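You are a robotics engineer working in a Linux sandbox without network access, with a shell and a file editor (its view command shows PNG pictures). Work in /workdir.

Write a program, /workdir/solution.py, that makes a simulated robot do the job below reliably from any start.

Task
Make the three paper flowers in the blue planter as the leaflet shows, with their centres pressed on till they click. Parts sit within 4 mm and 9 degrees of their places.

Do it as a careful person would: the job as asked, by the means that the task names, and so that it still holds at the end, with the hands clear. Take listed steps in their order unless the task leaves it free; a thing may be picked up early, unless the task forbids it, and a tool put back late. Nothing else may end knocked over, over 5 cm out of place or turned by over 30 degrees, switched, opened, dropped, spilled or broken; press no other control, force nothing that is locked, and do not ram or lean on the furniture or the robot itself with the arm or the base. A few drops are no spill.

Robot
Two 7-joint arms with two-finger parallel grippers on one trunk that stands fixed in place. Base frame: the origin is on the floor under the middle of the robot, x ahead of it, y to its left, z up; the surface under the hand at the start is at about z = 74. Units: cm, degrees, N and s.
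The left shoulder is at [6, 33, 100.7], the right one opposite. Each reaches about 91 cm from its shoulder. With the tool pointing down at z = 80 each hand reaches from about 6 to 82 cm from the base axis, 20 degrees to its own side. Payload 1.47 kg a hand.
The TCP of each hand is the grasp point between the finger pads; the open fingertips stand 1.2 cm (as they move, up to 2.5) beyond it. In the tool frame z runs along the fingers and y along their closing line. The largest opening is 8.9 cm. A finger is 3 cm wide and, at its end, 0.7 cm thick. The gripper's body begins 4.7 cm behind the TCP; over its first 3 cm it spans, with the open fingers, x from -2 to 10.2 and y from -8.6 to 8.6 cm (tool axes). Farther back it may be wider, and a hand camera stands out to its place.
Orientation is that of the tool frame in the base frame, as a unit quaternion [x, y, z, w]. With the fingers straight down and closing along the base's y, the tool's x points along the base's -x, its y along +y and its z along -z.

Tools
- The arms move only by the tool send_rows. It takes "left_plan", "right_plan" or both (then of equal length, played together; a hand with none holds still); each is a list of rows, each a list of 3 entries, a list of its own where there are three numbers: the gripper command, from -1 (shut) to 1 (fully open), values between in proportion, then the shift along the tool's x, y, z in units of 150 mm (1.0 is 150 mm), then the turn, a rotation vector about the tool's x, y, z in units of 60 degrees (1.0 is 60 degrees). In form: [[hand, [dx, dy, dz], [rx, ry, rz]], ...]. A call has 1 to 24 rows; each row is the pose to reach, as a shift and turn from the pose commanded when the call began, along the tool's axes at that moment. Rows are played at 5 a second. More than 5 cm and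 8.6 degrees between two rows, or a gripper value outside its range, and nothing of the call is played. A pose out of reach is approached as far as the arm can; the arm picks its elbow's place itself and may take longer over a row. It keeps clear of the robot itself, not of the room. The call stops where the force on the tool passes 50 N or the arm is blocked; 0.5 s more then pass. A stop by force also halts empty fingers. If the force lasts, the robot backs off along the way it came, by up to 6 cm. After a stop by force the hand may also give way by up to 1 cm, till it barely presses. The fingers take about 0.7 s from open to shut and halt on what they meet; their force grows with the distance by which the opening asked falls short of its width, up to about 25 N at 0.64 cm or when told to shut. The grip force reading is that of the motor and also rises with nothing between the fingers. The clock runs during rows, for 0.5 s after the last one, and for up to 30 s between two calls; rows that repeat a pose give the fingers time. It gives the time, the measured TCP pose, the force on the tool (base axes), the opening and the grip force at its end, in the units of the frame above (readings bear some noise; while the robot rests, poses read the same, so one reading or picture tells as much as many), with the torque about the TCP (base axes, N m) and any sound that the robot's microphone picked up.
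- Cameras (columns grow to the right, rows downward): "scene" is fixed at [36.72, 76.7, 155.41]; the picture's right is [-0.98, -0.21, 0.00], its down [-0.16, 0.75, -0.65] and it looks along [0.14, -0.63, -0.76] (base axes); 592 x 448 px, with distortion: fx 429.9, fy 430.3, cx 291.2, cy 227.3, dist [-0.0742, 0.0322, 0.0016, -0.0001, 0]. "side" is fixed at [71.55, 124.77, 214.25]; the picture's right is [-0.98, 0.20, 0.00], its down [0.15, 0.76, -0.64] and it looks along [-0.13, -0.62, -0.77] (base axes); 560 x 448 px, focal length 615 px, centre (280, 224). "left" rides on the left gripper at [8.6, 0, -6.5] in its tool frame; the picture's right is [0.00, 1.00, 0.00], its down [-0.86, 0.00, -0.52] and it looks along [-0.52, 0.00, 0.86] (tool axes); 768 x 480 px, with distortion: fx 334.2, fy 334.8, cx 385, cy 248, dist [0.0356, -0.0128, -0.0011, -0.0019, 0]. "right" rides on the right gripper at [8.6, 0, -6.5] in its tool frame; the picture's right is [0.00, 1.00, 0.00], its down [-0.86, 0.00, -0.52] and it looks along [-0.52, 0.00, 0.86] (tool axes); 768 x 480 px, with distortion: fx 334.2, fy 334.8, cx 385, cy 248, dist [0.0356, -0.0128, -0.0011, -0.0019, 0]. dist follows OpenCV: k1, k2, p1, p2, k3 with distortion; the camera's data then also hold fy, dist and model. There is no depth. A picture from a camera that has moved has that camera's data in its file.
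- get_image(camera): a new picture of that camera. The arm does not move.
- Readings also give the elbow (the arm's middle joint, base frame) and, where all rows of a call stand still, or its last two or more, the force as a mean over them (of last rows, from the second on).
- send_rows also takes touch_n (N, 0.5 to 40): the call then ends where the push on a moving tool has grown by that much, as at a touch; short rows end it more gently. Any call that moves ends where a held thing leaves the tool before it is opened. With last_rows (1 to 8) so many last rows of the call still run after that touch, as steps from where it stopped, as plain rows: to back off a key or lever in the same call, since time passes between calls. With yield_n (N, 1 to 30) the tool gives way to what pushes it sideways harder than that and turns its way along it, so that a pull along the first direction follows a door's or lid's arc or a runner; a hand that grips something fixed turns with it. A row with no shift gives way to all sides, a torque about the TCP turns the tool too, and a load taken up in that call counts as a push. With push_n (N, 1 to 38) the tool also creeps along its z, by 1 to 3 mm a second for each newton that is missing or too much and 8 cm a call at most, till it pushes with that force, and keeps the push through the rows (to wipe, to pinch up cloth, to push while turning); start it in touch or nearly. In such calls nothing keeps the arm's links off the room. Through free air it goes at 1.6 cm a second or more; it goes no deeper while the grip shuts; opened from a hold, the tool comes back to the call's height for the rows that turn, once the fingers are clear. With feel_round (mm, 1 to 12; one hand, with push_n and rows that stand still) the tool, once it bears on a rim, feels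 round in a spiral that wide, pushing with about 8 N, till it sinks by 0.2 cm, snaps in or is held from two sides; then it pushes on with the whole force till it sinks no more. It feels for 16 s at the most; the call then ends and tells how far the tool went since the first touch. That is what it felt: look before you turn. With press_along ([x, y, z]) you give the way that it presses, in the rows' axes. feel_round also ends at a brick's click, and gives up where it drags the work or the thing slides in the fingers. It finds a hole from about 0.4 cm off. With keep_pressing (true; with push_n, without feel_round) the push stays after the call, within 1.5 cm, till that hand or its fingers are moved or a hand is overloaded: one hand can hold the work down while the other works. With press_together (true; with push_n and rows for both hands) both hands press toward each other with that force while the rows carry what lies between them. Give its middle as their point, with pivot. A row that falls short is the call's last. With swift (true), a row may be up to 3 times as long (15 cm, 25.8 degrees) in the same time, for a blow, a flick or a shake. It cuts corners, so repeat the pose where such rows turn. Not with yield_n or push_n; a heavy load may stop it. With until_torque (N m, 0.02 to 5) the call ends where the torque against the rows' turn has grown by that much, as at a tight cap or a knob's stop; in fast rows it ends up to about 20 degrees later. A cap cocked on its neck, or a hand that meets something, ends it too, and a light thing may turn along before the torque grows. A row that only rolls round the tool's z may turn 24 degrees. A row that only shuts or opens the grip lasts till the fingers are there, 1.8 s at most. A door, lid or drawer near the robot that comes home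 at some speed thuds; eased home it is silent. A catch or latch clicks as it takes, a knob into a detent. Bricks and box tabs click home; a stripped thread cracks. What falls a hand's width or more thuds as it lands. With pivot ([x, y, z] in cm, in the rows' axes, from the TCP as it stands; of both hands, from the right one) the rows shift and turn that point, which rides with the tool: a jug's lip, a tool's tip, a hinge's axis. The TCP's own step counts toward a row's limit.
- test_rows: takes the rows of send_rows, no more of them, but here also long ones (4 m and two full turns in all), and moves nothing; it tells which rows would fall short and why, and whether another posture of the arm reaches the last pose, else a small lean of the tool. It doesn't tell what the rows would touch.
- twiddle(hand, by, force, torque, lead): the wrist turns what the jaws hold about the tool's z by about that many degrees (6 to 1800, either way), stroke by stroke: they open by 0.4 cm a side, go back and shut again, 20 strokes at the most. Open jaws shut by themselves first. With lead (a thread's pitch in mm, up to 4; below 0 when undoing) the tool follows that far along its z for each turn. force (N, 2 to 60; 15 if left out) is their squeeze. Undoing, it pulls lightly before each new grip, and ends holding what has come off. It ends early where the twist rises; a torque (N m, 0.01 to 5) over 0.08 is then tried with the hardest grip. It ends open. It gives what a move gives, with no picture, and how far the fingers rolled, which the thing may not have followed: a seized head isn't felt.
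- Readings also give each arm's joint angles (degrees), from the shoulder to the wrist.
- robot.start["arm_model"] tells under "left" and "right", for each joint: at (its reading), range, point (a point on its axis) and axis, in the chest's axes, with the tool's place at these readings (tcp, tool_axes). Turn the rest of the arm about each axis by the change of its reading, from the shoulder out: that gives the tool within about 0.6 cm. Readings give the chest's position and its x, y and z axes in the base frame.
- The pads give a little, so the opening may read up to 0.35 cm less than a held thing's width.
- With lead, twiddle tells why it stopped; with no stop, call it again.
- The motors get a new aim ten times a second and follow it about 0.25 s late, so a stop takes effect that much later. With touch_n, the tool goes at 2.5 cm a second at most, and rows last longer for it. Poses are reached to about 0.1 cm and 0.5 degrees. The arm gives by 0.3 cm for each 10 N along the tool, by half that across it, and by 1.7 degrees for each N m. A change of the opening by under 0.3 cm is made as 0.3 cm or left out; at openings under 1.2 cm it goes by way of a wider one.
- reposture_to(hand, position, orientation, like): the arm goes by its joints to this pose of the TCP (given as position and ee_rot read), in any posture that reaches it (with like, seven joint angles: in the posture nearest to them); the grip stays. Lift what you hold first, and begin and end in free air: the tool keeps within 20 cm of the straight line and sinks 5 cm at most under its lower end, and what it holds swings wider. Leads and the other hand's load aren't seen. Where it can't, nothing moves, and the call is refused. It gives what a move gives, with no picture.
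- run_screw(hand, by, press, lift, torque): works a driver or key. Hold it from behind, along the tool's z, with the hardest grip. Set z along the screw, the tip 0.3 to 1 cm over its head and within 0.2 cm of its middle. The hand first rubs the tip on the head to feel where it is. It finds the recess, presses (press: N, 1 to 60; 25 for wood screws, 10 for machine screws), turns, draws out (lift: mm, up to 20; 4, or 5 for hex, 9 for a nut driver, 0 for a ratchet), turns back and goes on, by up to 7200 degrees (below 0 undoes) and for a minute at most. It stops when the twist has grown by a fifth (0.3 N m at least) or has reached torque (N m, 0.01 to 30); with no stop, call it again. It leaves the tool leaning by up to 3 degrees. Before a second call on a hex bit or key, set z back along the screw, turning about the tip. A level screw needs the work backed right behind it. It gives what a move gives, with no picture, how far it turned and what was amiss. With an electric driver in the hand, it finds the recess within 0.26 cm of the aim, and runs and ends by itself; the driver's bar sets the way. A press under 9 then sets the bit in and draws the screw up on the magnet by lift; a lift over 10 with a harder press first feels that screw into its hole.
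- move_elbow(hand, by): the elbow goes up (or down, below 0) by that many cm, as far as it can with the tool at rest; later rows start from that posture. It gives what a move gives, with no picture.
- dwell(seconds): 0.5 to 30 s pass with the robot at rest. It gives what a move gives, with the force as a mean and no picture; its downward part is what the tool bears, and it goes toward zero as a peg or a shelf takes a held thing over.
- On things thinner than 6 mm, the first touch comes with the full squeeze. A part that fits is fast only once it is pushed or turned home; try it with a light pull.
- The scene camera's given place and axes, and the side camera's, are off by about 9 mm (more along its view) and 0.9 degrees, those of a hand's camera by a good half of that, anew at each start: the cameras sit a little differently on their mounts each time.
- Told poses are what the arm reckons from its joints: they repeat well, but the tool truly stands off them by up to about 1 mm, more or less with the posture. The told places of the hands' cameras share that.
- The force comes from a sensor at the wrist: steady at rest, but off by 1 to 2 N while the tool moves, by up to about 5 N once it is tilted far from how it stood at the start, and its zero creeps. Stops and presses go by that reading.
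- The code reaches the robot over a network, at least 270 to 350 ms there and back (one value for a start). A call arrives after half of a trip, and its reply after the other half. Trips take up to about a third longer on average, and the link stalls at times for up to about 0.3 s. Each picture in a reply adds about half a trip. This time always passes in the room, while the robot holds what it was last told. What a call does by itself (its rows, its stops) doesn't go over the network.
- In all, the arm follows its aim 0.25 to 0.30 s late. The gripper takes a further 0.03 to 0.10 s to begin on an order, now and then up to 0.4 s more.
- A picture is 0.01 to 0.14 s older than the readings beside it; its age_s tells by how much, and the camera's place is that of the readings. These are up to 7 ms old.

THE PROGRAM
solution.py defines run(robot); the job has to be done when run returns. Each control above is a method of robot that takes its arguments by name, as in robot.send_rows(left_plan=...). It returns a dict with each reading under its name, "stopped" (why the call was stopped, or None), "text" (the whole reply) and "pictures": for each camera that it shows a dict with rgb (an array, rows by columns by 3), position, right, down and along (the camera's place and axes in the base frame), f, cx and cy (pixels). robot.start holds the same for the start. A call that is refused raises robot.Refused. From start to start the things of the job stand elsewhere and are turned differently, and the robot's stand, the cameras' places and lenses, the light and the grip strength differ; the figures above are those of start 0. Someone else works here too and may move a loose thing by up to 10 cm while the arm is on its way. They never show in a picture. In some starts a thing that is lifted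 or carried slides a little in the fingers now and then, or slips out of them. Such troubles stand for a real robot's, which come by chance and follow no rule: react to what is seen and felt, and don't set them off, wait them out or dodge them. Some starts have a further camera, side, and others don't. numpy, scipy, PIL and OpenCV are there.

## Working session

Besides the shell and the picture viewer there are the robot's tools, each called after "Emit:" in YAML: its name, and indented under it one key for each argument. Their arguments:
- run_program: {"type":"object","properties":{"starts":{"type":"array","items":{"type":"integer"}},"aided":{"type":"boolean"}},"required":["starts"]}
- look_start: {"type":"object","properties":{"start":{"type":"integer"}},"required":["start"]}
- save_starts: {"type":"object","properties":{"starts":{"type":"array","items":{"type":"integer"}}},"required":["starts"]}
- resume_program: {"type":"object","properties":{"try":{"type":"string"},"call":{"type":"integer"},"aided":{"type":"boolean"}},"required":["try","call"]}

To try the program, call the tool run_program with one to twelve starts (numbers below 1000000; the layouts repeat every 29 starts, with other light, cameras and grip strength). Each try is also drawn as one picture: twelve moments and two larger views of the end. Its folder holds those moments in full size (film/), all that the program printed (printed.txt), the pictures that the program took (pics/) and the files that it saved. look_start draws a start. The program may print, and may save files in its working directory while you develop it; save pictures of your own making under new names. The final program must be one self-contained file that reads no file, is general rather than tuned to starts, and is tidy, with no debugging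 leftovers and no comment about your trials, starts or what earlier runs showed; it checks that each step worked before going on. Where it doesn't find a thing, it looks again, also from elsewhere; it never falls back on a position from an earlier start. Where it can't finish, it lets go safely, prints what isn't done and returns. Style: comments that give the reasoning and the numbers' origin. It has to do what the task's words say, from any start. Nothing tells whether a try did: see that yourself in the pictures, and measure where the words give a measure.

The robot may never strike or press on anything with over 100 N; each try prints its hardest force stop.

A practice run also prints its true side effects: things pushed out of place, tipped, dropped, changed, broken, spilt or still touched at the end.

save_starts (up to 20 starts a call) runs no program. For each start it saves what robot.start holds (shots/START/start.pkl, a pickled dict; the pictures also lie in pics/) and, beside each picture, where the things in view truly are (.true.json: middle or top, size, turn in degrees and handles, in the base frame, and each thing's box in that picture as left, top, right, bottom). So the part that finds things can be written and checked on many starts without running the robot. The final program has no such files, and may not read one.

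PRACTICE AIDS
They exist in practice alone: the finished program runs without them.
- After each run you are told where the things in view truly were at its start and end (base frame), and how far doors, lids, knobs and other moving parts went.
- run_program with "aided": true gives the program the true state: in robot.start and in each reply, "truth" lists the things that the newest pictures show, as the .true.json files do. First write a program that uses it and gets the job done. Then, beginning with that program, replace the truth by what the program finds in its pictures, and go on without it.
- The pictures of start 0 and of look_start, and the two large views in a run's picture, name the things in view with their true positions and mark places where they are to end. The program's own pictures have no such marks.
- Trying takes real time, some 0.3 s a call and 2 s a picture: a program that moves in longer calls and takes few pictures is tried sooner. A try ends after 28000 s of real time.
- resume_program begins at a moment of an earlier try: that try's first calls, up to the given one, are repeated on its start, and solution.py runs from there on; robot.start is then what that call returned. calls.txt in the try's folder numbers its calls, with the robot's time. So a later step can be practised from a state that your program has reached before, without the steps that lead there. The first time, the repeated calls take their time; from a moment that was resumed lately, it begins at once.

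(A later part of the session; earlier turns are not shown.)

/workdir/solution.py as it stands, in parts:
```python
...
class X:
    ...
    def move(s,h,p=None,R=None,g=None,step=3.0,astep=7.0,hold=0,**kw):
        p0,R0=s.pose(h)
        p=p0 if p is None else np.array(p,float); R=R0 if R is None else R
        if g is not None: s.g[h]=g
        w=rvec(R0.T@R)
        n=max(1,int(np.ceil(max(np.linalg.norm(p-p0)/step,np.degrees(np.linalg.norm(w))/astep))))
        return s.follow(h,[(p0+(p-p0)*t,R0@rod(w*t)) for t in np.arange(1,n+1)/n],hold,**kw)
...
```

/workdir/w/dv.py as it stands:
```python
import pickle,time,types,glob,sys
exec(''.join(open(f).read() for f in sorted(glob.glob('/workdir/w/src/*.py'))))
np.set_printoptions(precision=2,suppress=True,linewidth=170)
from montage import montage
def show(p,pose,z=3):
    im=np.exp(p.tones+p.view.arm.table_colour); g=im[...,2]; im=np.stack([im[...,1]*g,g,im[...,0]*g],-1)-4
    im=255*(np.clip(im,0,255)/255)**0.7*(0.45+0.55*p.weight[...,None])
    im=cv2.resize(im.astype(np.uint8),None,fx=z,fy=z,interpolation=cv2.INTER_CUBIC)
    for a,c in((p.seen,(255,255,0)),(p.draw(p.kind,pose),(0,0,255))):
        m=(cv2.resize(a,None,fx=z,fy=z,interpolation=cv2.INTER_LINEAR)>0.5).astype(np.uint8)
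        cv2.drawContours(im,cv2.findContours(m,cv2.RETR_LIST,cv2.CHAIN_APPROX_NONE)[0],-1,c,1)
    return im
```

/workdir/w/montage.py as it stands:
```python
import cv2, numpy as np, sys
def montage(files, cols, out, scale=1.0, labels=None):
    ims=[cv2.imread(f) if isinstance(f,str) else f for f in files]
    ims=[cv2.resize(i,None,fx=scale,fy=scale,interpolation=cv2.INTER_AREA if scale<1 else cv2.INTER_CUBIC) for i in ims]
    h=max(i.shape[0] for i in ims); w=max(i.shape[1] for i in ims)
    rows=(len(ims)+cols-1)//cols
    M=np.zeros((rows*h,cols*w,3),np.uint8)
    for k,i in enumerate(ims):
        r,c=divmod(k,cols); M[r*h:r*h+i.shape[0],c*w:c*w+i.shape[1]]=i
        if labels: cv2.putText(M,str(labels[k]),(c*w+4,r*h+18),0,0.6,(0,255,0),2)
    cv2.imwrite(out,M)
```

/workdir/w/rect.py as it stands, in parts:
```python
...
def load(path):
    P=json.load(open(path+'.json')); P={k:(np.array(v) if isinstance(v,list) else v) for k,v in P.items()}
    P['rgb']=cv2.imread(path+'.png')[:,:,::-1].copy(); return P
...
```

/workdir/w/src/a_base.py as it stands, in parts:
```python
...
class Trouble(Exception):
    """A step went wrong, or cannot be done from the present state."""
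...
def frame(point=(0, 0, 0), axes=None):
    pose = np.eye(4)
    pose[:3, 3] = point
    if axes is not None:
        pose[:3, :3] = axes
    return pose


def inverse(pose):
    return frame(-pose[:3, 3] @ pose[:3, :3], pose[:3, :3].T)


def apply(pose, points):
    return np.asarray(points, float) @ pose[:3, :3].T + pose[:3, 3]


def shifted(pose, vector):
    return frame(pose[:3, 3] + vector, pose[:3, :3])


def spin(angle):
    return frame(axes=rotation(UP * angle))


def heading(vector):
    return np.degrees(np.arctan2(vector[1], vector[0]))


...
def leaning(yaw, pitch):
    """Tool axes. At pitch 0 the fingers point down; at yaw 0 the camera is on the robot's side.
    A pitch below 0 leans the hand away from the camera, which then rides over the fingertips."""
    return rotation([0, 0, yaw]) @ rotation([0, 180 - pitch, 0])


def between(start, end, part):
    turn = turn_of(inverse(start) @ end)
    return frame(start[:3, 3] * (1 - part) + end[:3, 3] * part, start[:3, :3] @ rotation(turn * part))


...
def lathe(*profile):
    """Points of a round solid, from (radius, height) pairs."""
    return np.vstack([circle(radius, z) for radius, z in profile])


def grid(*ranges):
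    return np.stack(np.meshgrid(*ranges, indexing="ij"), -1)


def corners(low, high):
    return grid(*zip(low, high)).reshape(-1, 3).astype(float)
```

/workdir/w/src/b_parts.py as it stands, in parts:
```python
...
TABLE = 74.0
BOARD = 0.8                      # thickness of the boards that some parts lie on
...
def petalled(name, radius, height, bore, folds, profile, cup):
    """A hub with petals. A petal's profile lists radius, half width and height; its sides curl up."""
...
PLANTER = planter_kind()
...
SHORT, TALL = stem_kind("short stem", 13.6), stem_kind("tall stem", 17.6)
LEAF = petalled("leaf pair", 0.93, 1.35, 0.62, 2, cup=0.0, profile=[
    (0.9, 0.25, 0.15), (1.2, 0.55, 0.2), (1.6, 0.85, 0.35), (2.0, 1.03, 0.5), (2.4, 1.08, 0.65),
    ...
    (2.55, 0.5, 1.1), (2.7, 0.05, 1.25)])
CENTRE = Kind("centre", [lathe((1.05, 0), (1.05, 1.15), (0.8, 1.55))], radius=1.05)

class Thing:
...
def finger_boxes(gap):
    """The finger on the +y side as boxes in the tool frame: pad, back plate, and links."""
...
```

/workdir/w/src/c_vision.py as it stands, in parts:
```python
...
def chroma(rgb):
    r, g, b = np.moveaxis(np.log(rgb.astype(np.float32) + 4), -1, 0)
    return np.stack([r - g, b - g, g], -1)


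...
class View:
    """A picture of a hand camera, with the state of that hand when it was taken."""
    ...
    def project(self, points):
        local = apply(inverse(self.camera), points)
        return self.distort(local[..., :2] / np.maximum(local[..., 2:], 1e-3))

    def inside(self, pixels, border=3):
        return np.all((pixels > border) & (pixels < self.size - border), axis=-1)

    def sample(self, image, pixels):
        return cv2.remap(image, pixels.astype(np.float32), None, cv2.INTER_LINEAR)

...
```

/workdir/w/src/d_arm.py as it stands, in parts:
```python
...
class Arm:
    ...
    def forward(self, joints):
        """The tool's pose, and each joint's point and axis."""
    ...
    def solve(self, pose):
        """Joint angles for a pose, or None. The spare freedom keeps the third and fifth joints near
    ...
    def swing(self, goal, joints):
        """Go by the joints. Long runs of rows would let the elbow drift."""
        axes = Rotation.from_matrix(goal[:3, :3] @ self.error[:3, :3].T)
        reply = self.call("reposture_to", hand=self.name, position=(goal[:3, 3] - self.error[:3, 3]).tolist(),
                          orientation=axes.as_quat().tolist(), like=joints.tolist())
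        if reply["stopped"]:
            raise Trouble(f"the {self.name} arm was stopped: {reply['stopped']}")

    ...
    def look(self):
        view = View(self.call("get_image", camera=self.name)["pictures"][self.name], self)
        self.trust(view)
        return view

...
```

View /workdir/w/m0.png

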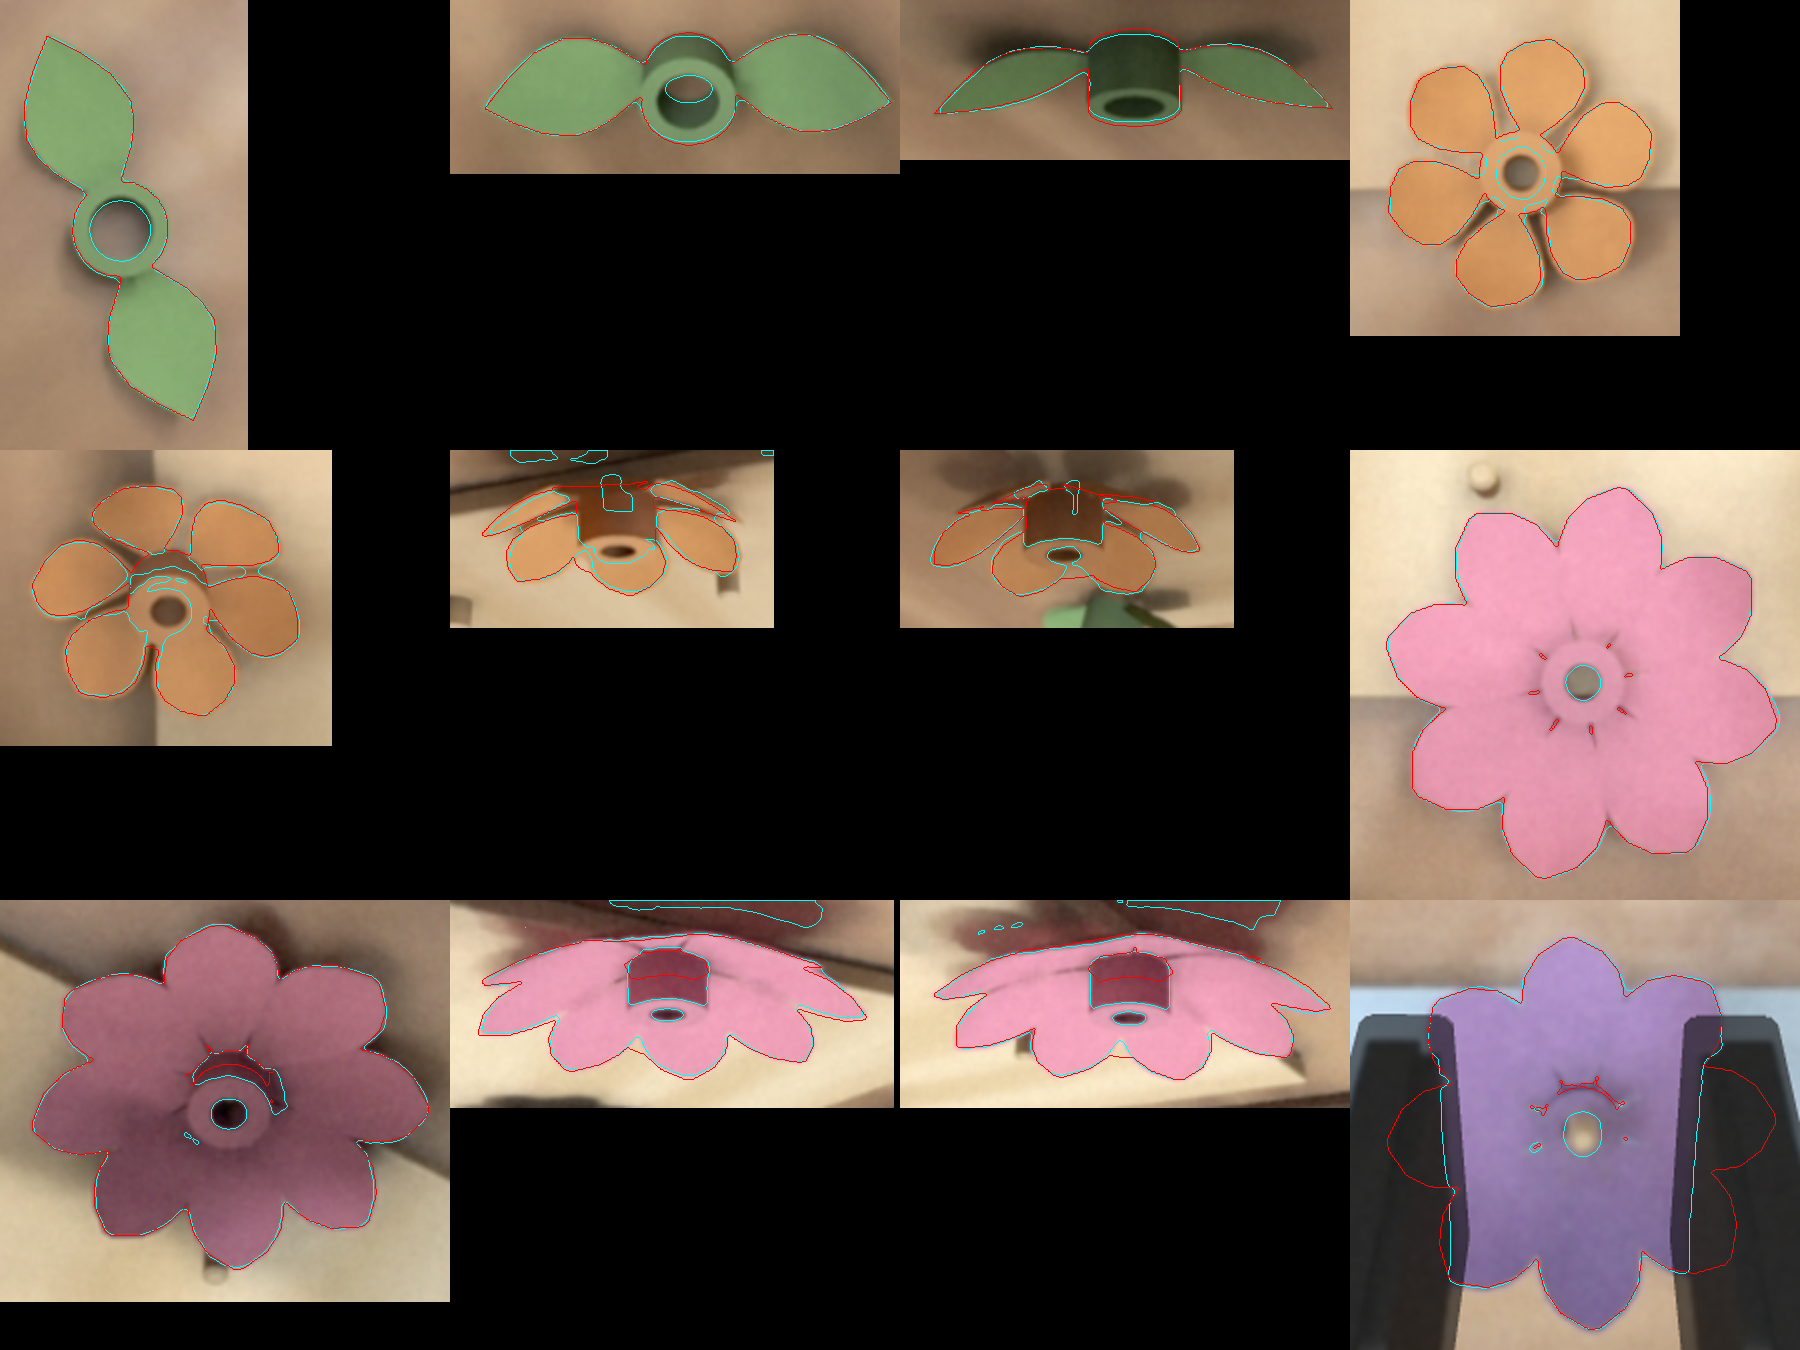

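```bash
cd /workdir/w; python - <<'E'
s=open('src/b_parts.py').read()
a=s.index('LEAF = petalled'); b=s.index('CENTRE = Kind')
s=s[:a]+'''LEAF = petalled("leaf pair", 0.92, 1.33, 0.62, 2, cup=-0.03, profile=[
    (0.9, 0.3, 0.2), (1.2, 0.55, 0.24), (1.6, 0.87, 0.36), (2.0, 1.06, 0.5), (2.4, 1.12, 0.64),
    (3.0, 0.92, 0.88), (3.5, 0.5, 1.13), (3.97, 0.01, 1.38)])
LARGE = petalled("large ring", 0.8, 1.1, 0.35, 8, cup=-0.04, profile=[
    (0.8, 0.33, 0.2), (1.6, 0.7, 0.4), (2.3, 1.06, 0.66), (2.7, 1.04, 0.84), (3.1, 0.93, 1.03),
    (3.5, 0.62, 1.28), (3.79, 0.08, 1.48)])
SMALL = petalled("small ring", 0.8, 1.3, 0.35, 6, cup=-0.04, profile=[
    (0.8, 0.2, 0.12), (1.2, 0.5, 0.27), (1.6, 0.78, 0.47), (1.97, 0.89, 0.7), (2.27, 0.79, 0.88),
    (2.53, 0.49, 1.06), (2.67, 0.05, 1.2)])
'''+s[b:]
open('src/b_parts.py','w').write(s)
E
cat > src/e_motion.py <<'E'
# ---------------------------------------------------------------- moving among things

# The rest of the hand as boxes in the tool frame, +y half: the body in three steps, the box on
# its back, the camera and the camera's stalk. Measured in the fixed cameras' pictures.
HAND = [((-2.3, 0, -8), (2.3, 5.2, -4.7)), ((-3.0, 0, -11.5), (3.0, 5.2, -8)),
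        ((-3.8, 0, -16), (3.8, 5.2, -11.5)), ((-5.5, 0, -12), (-3.2, 1.8, -8)),
        ((7.2, 0, -10), (11.3, 2.2, -5.8)), ((3.5, 0, -13.5), (8.5, 1.2, -8.5))]
LINK_RADII = np.array([9.0, 8.0, 8.0, 7.0, 5.5])
ROOMY = 2.5   # clearance for moves by the joints, whose path is known only to about 1 cm


def links(pose, pivots, hinges):
    """The arm as a chain of points: shoulder, elbow, both ends of the forearm, and down the wrist."""
    forearm = hinges[4] * (hinges[4] @ (pivots[5] - pivots[3]))
    return np.vstack([pivots[0], pivots[3], pivots[5] - forearm, pivots[5], apply(pose, [(0, 0, -25), (0, 0, -19)])])


def box_distance(points, boxes):
    low, high = np.array(boxes, float).transpose(1, 0, 2)
    outside = np.maximum(np.maximum(low - points[:, None], points[:, None] - high), 0)
    return np.sqrt((outside ** 2).sum(-1).min(initial=1e4))


def clearance(arm, pose, joints, gap, cloud, mate=None, load=None):
    """How far the arm, hand and load (kind, pose in the tool) stay from a cloud of points and the table.
    The points of mate, the flower that is being worked on, do not count against pads and load."""
    boxes = finger_boxes(gap) + HAND
    back = inverse(pose)

    def near(points):
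        local = apply(back, points)
        local = local[norm(local - [1, 0, -5], axis=1) < 19]
        local[:, 1] = np.abs(local[:, 1])
        return local

    room = box_distance(near(cloud), boxes)
    if mate is not None:
        room = min(room, box_distance(near(mate), boxes[2:]))
    lowest = np.array(boxes[2:], float).mean(1) @ (pose[2, :3] * [1, 0, 1]) + pose[2, 3] - np.array(
        [np.abs(pose[2, :3]) @ [(b[0] - a[0]) / 2, b[1], (b[2] - a[2]) / 2] for a, b in boxes[2:]])
    room = min(room, lowest.min() - TABLE - BOARD)
    if load:
        kind, hold = load
        local = apply(inverse(pose @ hold), cloud) - kind.middle
        beside = np.maximum(norm(local[:, :2], axis=1) - kind.span, 0)
        room = min(room, np.hypot(beside, np.maximum(np.abs(local[:, 2]) - kind.height / 2, 0)).min())
    chain = links(*arm.forward(joints))
    for start, end, radius in zip(chain, chain[1:], LINK_RADII):
        way, points = end - start, cloud - start
        along = np.clip(points @ way / (way @ way), 0, 1)
        room = min(room, np.sqrt(((points - along[:, None] * way) ** 2).sum(1).min()) - radius)
    return min(room, (chain[2:, 2] - LINK_RADII[1:]).min() - TABLE - BOARD)


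def arm_cloud(arm):
    """An arm at rest, as points that the other arm must keep clear of."""
    chain = links(*arm.forward(arm.joints))
    ball = lathe((0.7, -0.7), (1, 0), (0.7, 0.7))[::3]
    skin = [start + (end - start) * part + ball * radius for start, end, radius in zip(chain, chain[1:], LINK_RADII)
            for part in np.linspace(0, 1, int(norm(end - start) / 7) + 2)]
    hand = np.vstack([corners(*box) * [1, side, 1] for box in finger_boxes(arm.gap) + HAND for side in (1, -1)])
    return np.vstack(skin + [apply(arm.pose, hand)])


class Route:
    """Plans one arm's way among fixed points, with the opening and the load that it has now."""

    def __init__(self, arm, cloud):
        self.arm, self.cloud = arm, cloud
        self.load = (arm.load.kind, arm.hold) if arm.load else None

    def room(self, pose, joints):
        """Clearance, counting the table and the pegs on the boards against fingertips and load too."""
        ends = apply(pose, corners(*finger_boxes(self.arm.gap)[0]) * [1, 0, 1])
        if self.load:
            ends = np.vstack([ends, apply(pose @ self.load[1], self.load[0].points)])
        return min(clearance(self.arm, pose, joints, self.arm.gap, self.cloud, load=self.load),
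                   ends[:, 2].min() - TABLE - BOARD)

    def ladder(self, pose, joints):
        """Roomy places on the way straight up from a pose, bending in or out where the reach ends."""
        least = min(self.room(pose, joints) - 0.3, 1.0)
        rungs = []
        for _ in range(10):
            if self.room(pose, joints) > ROOMY:
                rungs.append((pose, joints))
            inwards = (self.arm.shoulder - pose[:3, 3]) * [1, 1, 0]
            for bend in (0, 1.5, 3, -1.5, -3):
                higher = shifted(pose, 3 * UP + bend * inwards / norm(inwards))
                solved = self.arm.solve(higher)
                if solved is not None and self.room(higher, solved) > least:
                    pose, joints = higher, solved
                    break
            else:
                break
        return rungs

    def free(self, start, end):
        """Whether the way by the joints is roomy, and sags less than the 5 cm that the robot allows."""
        count = int(np.abs((end[1] - start[1]) * [1, 1, 0.7, 0.8, 0.5, 0.5, 0.25]).max() / 3) + 2
        floor = min(start[0][2, 3], end[0][2, 3]) - 4
        for part in sorted(np.arange(1, count) / count, key=lambda part: abs(part - 0.5)):
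            joints = start[1] + (end[1] - start[1]) * part
            pose = self.arm.forward(joints)[0]
            if pose[2, 3] < floor or self.room(pose, joints) < ROOMY:
                return False
        return True

    def plan(self, goal):
        """The lowest pair of rungs, over the tool and over the goal, with a free way between."""
        joints = self.arm.solve(goal)
        if joints is None:
            return None
        pairs = itertools.product(enumerate(self.ladder(self.arm.pose, self.arm.joints)),
                                  enumerate(self.ladder(goal, joints)))
        for (_, start), (_, end) in sorted(pairs, key=lambda pair: pair[0][0] + pair[1][0]):
            if self.free(start, end):
                return start, end
        return None

    def follow(self, goal):
        """Go to the goal; False if there is no way."""
        for _ in range(4):
            plan = self.plan(goal)
            if plan is None:
                return False
            start, end = plan
            if norm(start[0][:3, 3] - self.arm.pose[:3, 3]) < 0.1:
                self.arm.swing(*end)
                if end[0] is not goal:
                    self.arm.move(goal)
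                return True
            self.arm.move(start[0])   # then plan again, from the posture that the arm has chosen
        return False


E
cat > src/f_bench.py <<'E'
# ---------------------------------------------------------------- the table and what is on it

def aimed(point, axes, distance):
    """The tool pose that shows a point a little over the middle of the picture, clear of the fingers."""
    sight = apply(CAMERA_IN_TOOL, [0, -0.2 * distance, distance])
    return frame(point - axes @ sight, axes)


class Bench:
    """What is known of the table, and the means to look at it."""

    def __init__(self, robot):
        readings = dict(robot.start)
        self.arms = [Arm(robot, name, readings) for name in ("right", "left")]
        self.views = [View(robot.start["pictures"][arm.name], arm) for arm in self.arms]
        self.things = []
        self.planter = None
        # Until the table has been seen, the hands stay about as high as they start.
        self.room = grid(np.arange(48, 100, 3.0), np.arange(-70, 70, 3.0), [TABLE + 20]).reshape(-1, 3)

    def cloud(self, arm, without=()):
        """Everything that this arm must not touch."""
        other = self.arms[arm is self.arms[0]]
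        return np.vstack([self.room, arm_cloud(other)]
                         + [thing.cloud for thing in self.things if thing is not arm.load and thing not in without])

    def home(self, arm):
        """High in front of its own shoulder, out of the other arm's way."""
        return frame((arm.shoulder[0] + 26, arm.shoulder[1] + 2 * arm.side, TABLE + 28), leaning(180, 0))

    def park(self, arm):
        if norm(arm.pose - self.home(arm)) > 1 and not Route(arm, self.cloud(arm)).follow(self.home(arm)):
            raise Trouble(f"no way home for the {arm.name} arm")

    def travel(self, arm, goal):
        self.park(self.arms[arm is self.arms[0]])
        if not Route(arm, self.cloud(arm)).follow(goal):
            self.park(arm)
            if not Route(arm, self.cloud(arm)).follow(goal):
                raise Trouble(f"no free way for the {arm.name} arm")

    def visit(self, arm, poses):
        """Take a picture from the first of these poses that is roomy; None if none is."""
        route = Route(arm, self.cloud(arm))
        for pose in poses:
            joints = arm.solve(pose)
            if joints is not None and route.room(pose, joints) > ROOMY:
                self.travel(arm, pose)
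                return arm.look()
        return None

    def far_side(self, arm, point):
        """The yaw that puts the camera on the side away from the shoulder, the middle of the wrist's range."""
        return heading(point - arm.shoulder) + 180

    def overview(self, arm):
        """Pictures straight down from 38 cm, each 85 cm wide, over this arm's half of the table."""
        views = []
        for x, y in ((52, 33), (70, 33), (70, 10), (48, 8)):
            point = np.array([x, y * arm.side, TABLE + 27])
            views.append(self.visit(arm, [frame(point + lift * UP, leaning(self.far_side(arm, point), pitch))
                                          for lift in (0, 4) for pitch in (-35, -25, -45)]))
        return [view for view in views if view]

    def circle_planter(self, arm):
        """Pictures of the planter's holes from all round, near and far, steep and slanting."""
        top = apply(self.planter.pose, UP * PLANTER.height)
        views = []
        for turn, pitch, distance in ((-135, 0, 22), (-70, -45, 18), (0, -10, 20), (0, -50, 26), (70, -30, 17), (135, -5, 24)):
            yaw = self.far_side(arm, top) + turn
            views.append(self.visit(arm, [aimed(top, leaning(yaw + more, pitch), distance + back)
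                                          for back in (0, 5, 10) for more in (0, 20, -20)]))
        return [view for view in views if view]


E
cat > dev_head.py <<'E'

# ---- dev only
import pickle, time, traceback
np.set_printoptions(precision=2, suppress=True, linewidth=170)
class Rec:
    def __init__(s, robot):
        s._r = robot; s.start = robot.start; s.Refused = robot.Refused; s.log = []; s.n = 0
    def __getattr__(s, name):
        f = getattr(s._r, name)
        def g(**kw):
            try: r = f(**kw)
            except s._r.Refused as e:
                s.log.append((name, kw, str(e))); print('REFUSED', name, str(e)[:200]); raise
            s.n += 1
            q = dict(r)
            if r.get('pictures'): q['pictures'] = {c: {k: v for k, v in p.items() if k != 'rgb'} for c, p in r['pictures'].items()}
            s.log.append((name, kw, q))
            odd = [l for l in r['text'].split('\n') if l and not l.startswith(('left_', 'right_', 'chest', 'clock', 'truth', 'stopped'))]
            if odd and name != 'get_image' and any('leant' in l or 'heard' in l or 'short' in l for l in odd): print('   [%d]' % s.n, name, [l[:110] for l in odd][:3])
            return r
        return g
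    def save(s):
        pickle.dump(dict(start=s.start, log=s.log), open('rec.pkl', 'wb'))
E
cat > x_survey.py <<'E'
def run(robot):
    robot = Rec(robot); t0 = time.process_time()
    try:
        b = Bench(robot)
        for arm in b.arms: b.views += b.overview(arm)
        print('views', len(b.views), robot.n, b.arms[0].readings['clock'])
        T = [t for t in b.arms[0].readings['truth'] if 'planter' in t['name']][0]
        b.planter = Thing(PLANTER, 'blue', frame((*T['centre'][:2], 74)) @ spin(T['yaw']))
        b.things = [b.planter]
        b.room = grid(np.arange(48, 100, 3.0), np.arange(-70, 70, 3.0), [TABLE + 20]).reshape(-1, 3)
        b.room = b.room[(b.room[:, 0] > 76) | (b.room[:, 1] > T['centre'][1] + 17)]
        for arm in b.arms[::-1]: print(arm.name, len(b.circle_planter(arm)))
        for arm in b.arms: b.park(arm)
        print(robot.n, b.arms[0].readings['clock'], time.process_time() - t0)
    except Exception: traceback.print_exc()
    robot.save()
E
cat src/*.py dev_head.py x_survey.py > ../solution.py
```

```text
(no output)
```

Emit:
run_program:
  starts: [0,4,11]
  aided: true

```text
start 0: the program ran to its end; ended at 50 s after 27 calls; force stops 0; side effects: none; picture: runs/013_start0/film.png
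truly, at the start (base frame, cm): flower planter middle [56.9, 13.2, 76.3], turned -81.0 degrees; short stem middle [54.9, 33.5, 81.6], turned 90.0 degrees; leaf pair middle [50.1, -22.6, 75.4], turned -21.0 degrees; large petal ring middle [42.5, 37.4, 74.7], turned -169.0 degrees; small petal ring middle [62.4, -17.3, 75.4], turned -139.0 degrees; tall stem middle [76.1, 33.5, 83.6], turned 90.0 degrees; leaf pair middle [87.6, -16.7, 74.7], turned -79.0 degrees; large petal ring middle [76.1, 44.5, 75.5], turned 90.0 degrees; small petal ring middle [44.0, -10.2, 74.6], turned 27.0 degrees; short stem middle [65.5, 33.5, 81.6], turned 90.0 degrees; leaf pair middle [66.3, -33.4, 74.7], turned 154.0 degrees; large petal ring middle [57.7, 46.9, 75.5], turned -123.0 degrees; small petal ring middle [74.3, -12.4, 75.4], turned 33.0 degrees; flower centre middle [66.8, 7.4, 74.8], turned -154.0 degrees; flower centre middle [62.5, -6.5, 75.6], turned -31.0 degrees; flower centre middle [71.0, -5.6, 75.6], turned 36.0 degrees
truly, at the end (base frame, cm): flower planter middle [56.9, 13.2, 76.3], turned -81.0 degrees; short stem middle [54.9, 33.5, 81.6], turned 90.0 degrees; leaf pair middle [50.1, -22.6, 75.4], turned -21.0 degrees; large petal ring middle [42.5, 37.4, 74.7], turned -169.0 degrees; small petal ring middle [62.4, -17.3, 75.4], turned -139.0 degrees; tall stem middle [76.1, 33.5, 83.6], turned 90.0 degrees; leaf pair middle [87.6, -16.7, 74.7], turned -79.0 degrees; large petal ring middle [76.1, 44.5, 75.5], turned 90.0 degrees; small petal ring middle [44.0, -10.2, 74.6], turned 27.0 degrees; short stem middle [65.5, 33.5, 81.6], turned 90.0 degrees; leaf pair middle [66.3, -33.4, 74.7], turned 154.0 degrees; large petal ring middle [57.7, 46.9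, 75.5], turned -123.0 degrees; small petal ring middle [74.3, -12.4, 75.4], turned 33.0 degrees; flower centre middle [66.8, 7.4, 74.8], turned -154.0 degrees; flower centre middle [62.5, -6.5, 75.6], turned -31.0 degrees; flower centre middle [71.0, -5.6, 75.6], turned 36.0 degrees
views 10 18 29.8
left 4
Traceback (most recent call last):
  File "solution.py", line 782, in run
    for arm in b.arms[::-1]: print(arm.name, len(b.circle_planter(arm)))
                                                 ~~~~~~~~~~~~~~~~^^^^^
  File "solution.py", line 743, in circle_planter
    views.append(self.visit(arm, [aimed(top, leaning(yaw + more, pitch), distance + back)
                 ~~~~~~~~~~^^^^^^^^^^^^^^^^^^^^^^^^^^^^^^^^^^^^^^^^^^^^^^^^^^^^^^^^^^^^^^
  File "solution.py", line 720, in visit
    self.travel(arm, pose)
    ~~~~~~~~~~~^^^^^^^^^^^
  File "solution.py", line 712, in travel
    raise Trouble(f"no free way for the {arm.name} arm")
<run_path>.Trouble: no free way for the right arm

start 4: the program ran to its end; ended at 69 s after 40 calls; force stops 0; side effects: none; picture: runs/013_start4/film.png
truly, at the start (base frame, cm): flower planter middle [54.7, 2.9, 76.3], turned -88.0 degrees; short stem middle [49.9, 23.5, 81.6], turned 90.0 degrees; leaf pair middle [54.6, -38.9, 74.9], turned 92.0 degrees; large petal ring middle [46.6, 32.4, 75.5], turned -135.0 degrees; small petal ring middle [58.0, -25.1, 75.5], turned 3.0 degrees; tall stem middle [71.1, 23.5, 83.6], turned 90.0 degrees; leaf pair middle [64.9, -33.9, 75.5], turned 172.0 degrees; large petal ring middle [71.1, 34.5, 75.5], turned 90.0 degrees; small petal ring middle [40.0, -28.3, 74.6], turned -65.0 degrees; short stem middle [60.5, 23.5, 81.6], turned 90.0 degrees; leaf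 pair middle [86.4, -29.2, 74.7], turned 130.0 degrees; large petal ring middle [60.5, 34.5, 75.5], turned 90.0 degrees; small petal ring middle [67.5, -24.4, 75.4], turned -97.0 degrees; flower centre middle [62.7, -0.8, 74.8], turned 100.0 degrees; flower centre middle [61.3, -9.9, 74.8], turned -143.0 degrees; flower centre middle [67.0, 14.0, 74.8], turned 134.0 degrees
truly, at the end (base frame, cm): flower planter middle [54.7, 2.9, 76.3], turned -88.0 degrees; short stem middle [49.9, 23.5, 81.6], turned 90.0 degrees; leaf pair middle [54.6, -38.9, 74.9], turned 92.0 degrees; large petal ring middle [46.6, 32.4, 75.5], turned -135.0 degrees; small petal ring middle [58.0, -25.1, 75.5], turned 3.0 degrees; tall stem middle [71.1, 23.5, 83.6], turned 90.0 degrees; leaf pair middle [64.9, -33.9, 75.5], turned 172.0 degrees; large petal ring middle [71.1, 34.5, 75.5], turned 90.0 degrees; small petal ring middle [40.0, -28.3, 74.6], turned -65.0 degrees; short stem middle [60.5, 23.5, 81.6], turned 90.0 degrees; large petal ring middle [60.5, 34.5, 75.5], turned 90.0 degrees; small petal ring middle [67.5, -24.4, 75.4], turned -97.0 degrees; flower centre middle [62.7, -0.8, 74.8], turned 100.0 degrees; flower centre middle [61.3, -9.9, 74.8], turned -143.0 degrees; flower centre middle [67.0, 14.0, 74.8], turned 134.0 degrees; stem board middle [60.5, 31.0, 75.8], turned -90.0 degrees
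views 10 18 26.3
left 5
right 5
40 69.1 1.9186288790000003

start 11: the program ran to its end; ended at 62 s after 33 calls; force stops 0; side effects: none; picture: runs/013_start11/film.png
truly, at the start (base frame, cm): flower planter middle [60.6, -7.0, 76.3], turned -94.0 degrees; short stem middle [54.9, 13.5, 81.6], turned 90.0 degrees; leaf pair middle [63.1, -53.8, 74.7], turned -109.0 degrees; large petal ring middle [41.8, 18.7, 74.7], turned 50.0 degrees; small petal ring middle [65.5, -32.2, 75.4], turned -53.0 degrees; tall stem middle [76.1, 13.5, 83.6], turned 90.0 degrees; leaf pair middle [53.4, -47.9, 75.1], turned 36.0 degrees; large petal ring middle [76.0, 21.2, 75.5], turned 163.0 degrees; small petal ring middle [56.0, -32.9, 75.4], turned -172.0 degrees; short stem middle [65.5, 13.5, 81.6], turned 90.0 degrees; leaf pair middle [77.6, -46.1, 75.5], turned 72.0 degrees; large petal ring middle [61.2, 23.8, 75.5], turned -161.0 degrees; small petal ring middle [77.8, -36.8, 75.4], turned -62.0 degrees; flower centre middle [60.4, -23.1, 75.6], turned -122.0 degrees; flower centre middle [52.2, -13.0, 74.8], turned -152.0 degrees; flower centre middle [77.3, -20.3, 74.8], turned -40.0 degrees
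truly, at the end (base frame, cm): flower planter middle [60.6, -7.0, 76.3], turned -94.0 degrees; short stem middle [54.9, 13.5, 81.6], turned 90.0 degrees; leaf pair middle [63.1, -53.8, 74.7], turned -109.0 degrees; large petal ring middle [41.8, 18.7, 74.7], turned 50.0 degrees; small petal ring middle [65.5, -32.2, 75.4], turned -53.0 degrees; tall stem middle [76.1, 13.5, 83.6], turned 90.0 degrees; leaf pair middle [53.4, -47.9, 75.1], turned 36.0 degrees; large petal ring middle [76.0, 21.2, 75.5], turned 163.0 degrees; small petal ring middle [56.0, -32.9, 75.4], turned -172.0 degrees; short stem middle [65.5, 13.5, 81.6], turned 90.0 degrees; leaf pair middle [77.6, -46.1, 75.5], turned 72.0 degrees; large petal ring middle [61.2, 23.8, 75.5], turned -161.0 degrees; small petal ring middle [77.8, -36.8, 75.4], turned -62.0 degrees; flower centre middle [60.4, -23.1, 75.6], turned -122.0 degrees; flower centre middle [52.2, -13.0, 74.8], turned -152.0 degrees; flower centre middle [77.3, -20.3, 74.8], turned -40.0 degrees
views 10 18 29.3
left 4
right 2
33 61.4 1.766413939
```

```bash
cd /workdir/w; cat >> dv.py <<'E'
import os
def load_rec(d):
    d=glob.glob(f'/workdir/runs/{d}*')[0]; R=pickle.load(open(d+'/rec.pkl','rb'))
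    files=[f for f in sorted(glob.glob(d+'/pics/*.png'),key=lambda f:int(os.path.basename(f).split('_')[0])) if not os.path.basename(f).startswith('000_')]; k=0
    for name,kw,r in R['log']:
        if isinstance(r,dict) and r.get('pictures'):
            for c,p in r['pictures'].items(): p['file']=files[k]; assert c in files[k]; k+=1
    return R
def rgb(p):
    if 'rgb' not in p: p['rgb']=cv2.imread(p['file'])[:,:,::-1].copy()
    return p
def rec_views(R):
    b=Bench(types.SimpleNamespace(start=R['start'])); A={a.name:a for a in b.arms}; V=list(b.views)
    for name,kw,r in R['log']:
        if isinstance(r,dict):
            b.arms[0].readings.update(r)
            if name=='get_image': V.append(View(rgb(r['pictures'][kw['camera']]),A[kw['camera']]))
    return b,V
E
cat > t1.py <<'E'
exec(open('dv.py').read())
b,V=rec_views(load_rec('013_start4'))
montage([v.rgb[:,:,::-1].copy() for v in V],4,'m0.png',0.55,[f'{i} {v.arm.name}' for i,v in enumerate(V)])
E
python t1.py
```

```text
(no output)
```

View /workdir/w/m0.png

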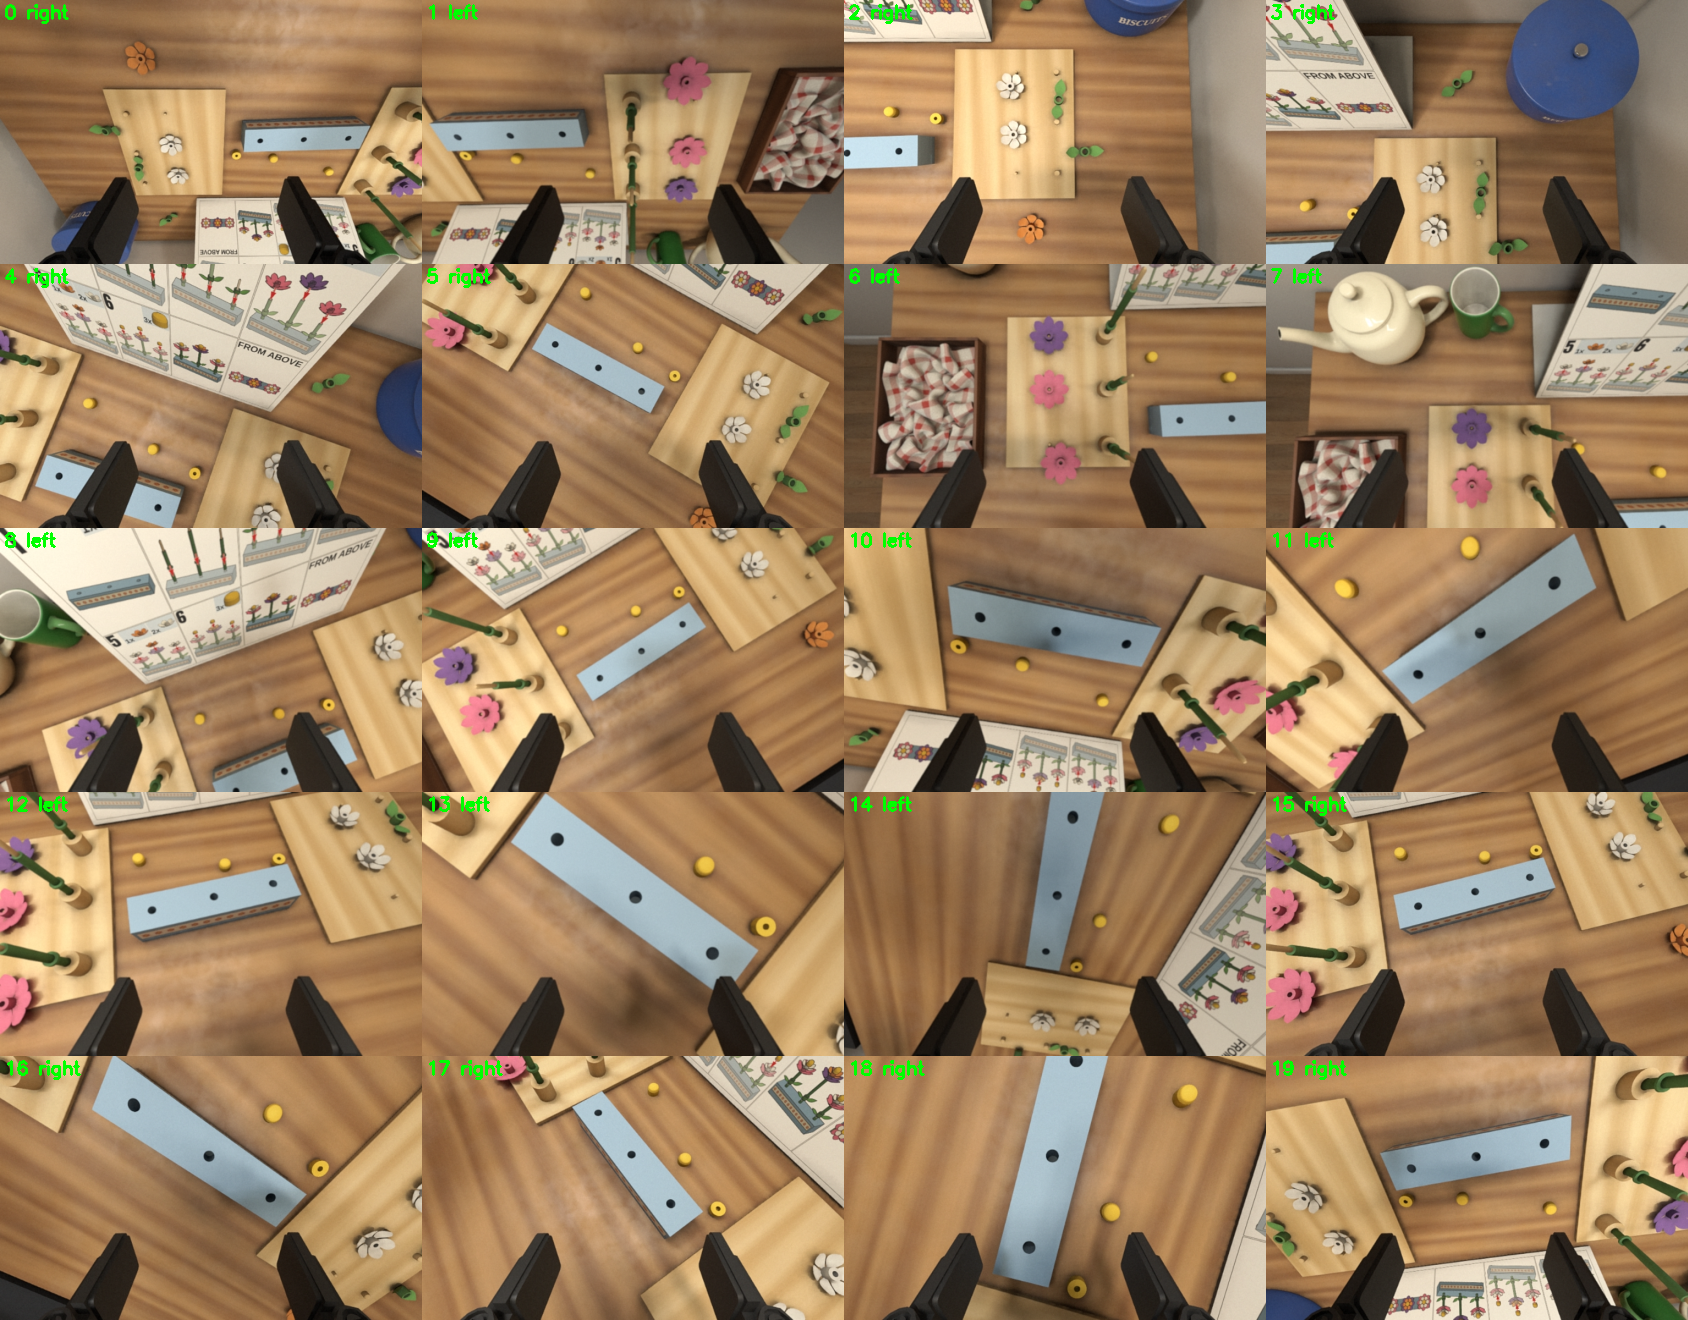

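```bash
cd /workdir/w; cat > t2.py <<'E'
exec(open('dv.py').read())
pal={'wood':(90,120,150),'white':(255,255,255),'blue':(255,180,80),'pink':(180,100,255),'purple':(160,40,120),'orange':(0,120,255),'yellow':(0,230,255),'green':(0,170,0)}
names=[n for n in COLOURS for c in COLOURS[n]]; C=np.array([c for n in COLOURS for c in COLOURS[n]],np.float32)
ims=[]
for d,idx in(('013_start4',(2,3,7,10)),('013_start0',(0,2,6,9)),('013_start11',(0,2,6,10))):
    b,V=rec_views(load_rec(d))
    for a in b.arms:
        pts=grid(np.arange(30,75,1.),np.arange(-45,45,1.),[TABLE])[:,:,0]
        c=np.concatenate([v.sample(chroma(cv2.blur(v.rgb,(3,3))),v.project(pts))[v.inside(v.project(pts))] for v in V if v.arm is a])
        m=np.median(c,0); k=(norm(c[:,:2]-m[:2],axis=1)<0.15)&(np.abs(c[:,2]-m[2]+0.2)<0.4); a.table_colour=np.median(c[k],0); print(d,a.name,m,a.table_colour)
    for i in idx:
        v=V[i]; t=chroma(cv2.GaussianBlur(v.rgb,(0,0),0.8))-v.arm.table_colour
        lab=np.argmin(((t[...,None,:2]-C)**2).sum(-1),-1); im=np.array([pal[n] for n in names],np.uint8)[lab]; im[t[...,2]<-0.75]//=2
        ims.append(im)
montage(ims,4,'m0.png',0.6)
E
python t2.py
```

```text
013_start4 right [ 0.24 -0.36  4.94] [ 0.27 -0.38  4.89]
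013_start4 left [ 0.25 -0.37  4.87] [ 0.28 -0.4   4.81]
013_start0 right [ 0.25 -0.36  4.95] [ 0.27 -0.38  4.89]
013_start0 left [ 0.33 -0.42  4.91] [ 0.35 -0.44  4.85]
013_start11 right [ 0.2  -0.24  4.81] [ 0.22 -0.26  4.77]
013_start11 left [ 0.24 -0.27  4.74] [ 0.27 -0.3   4.68]
```

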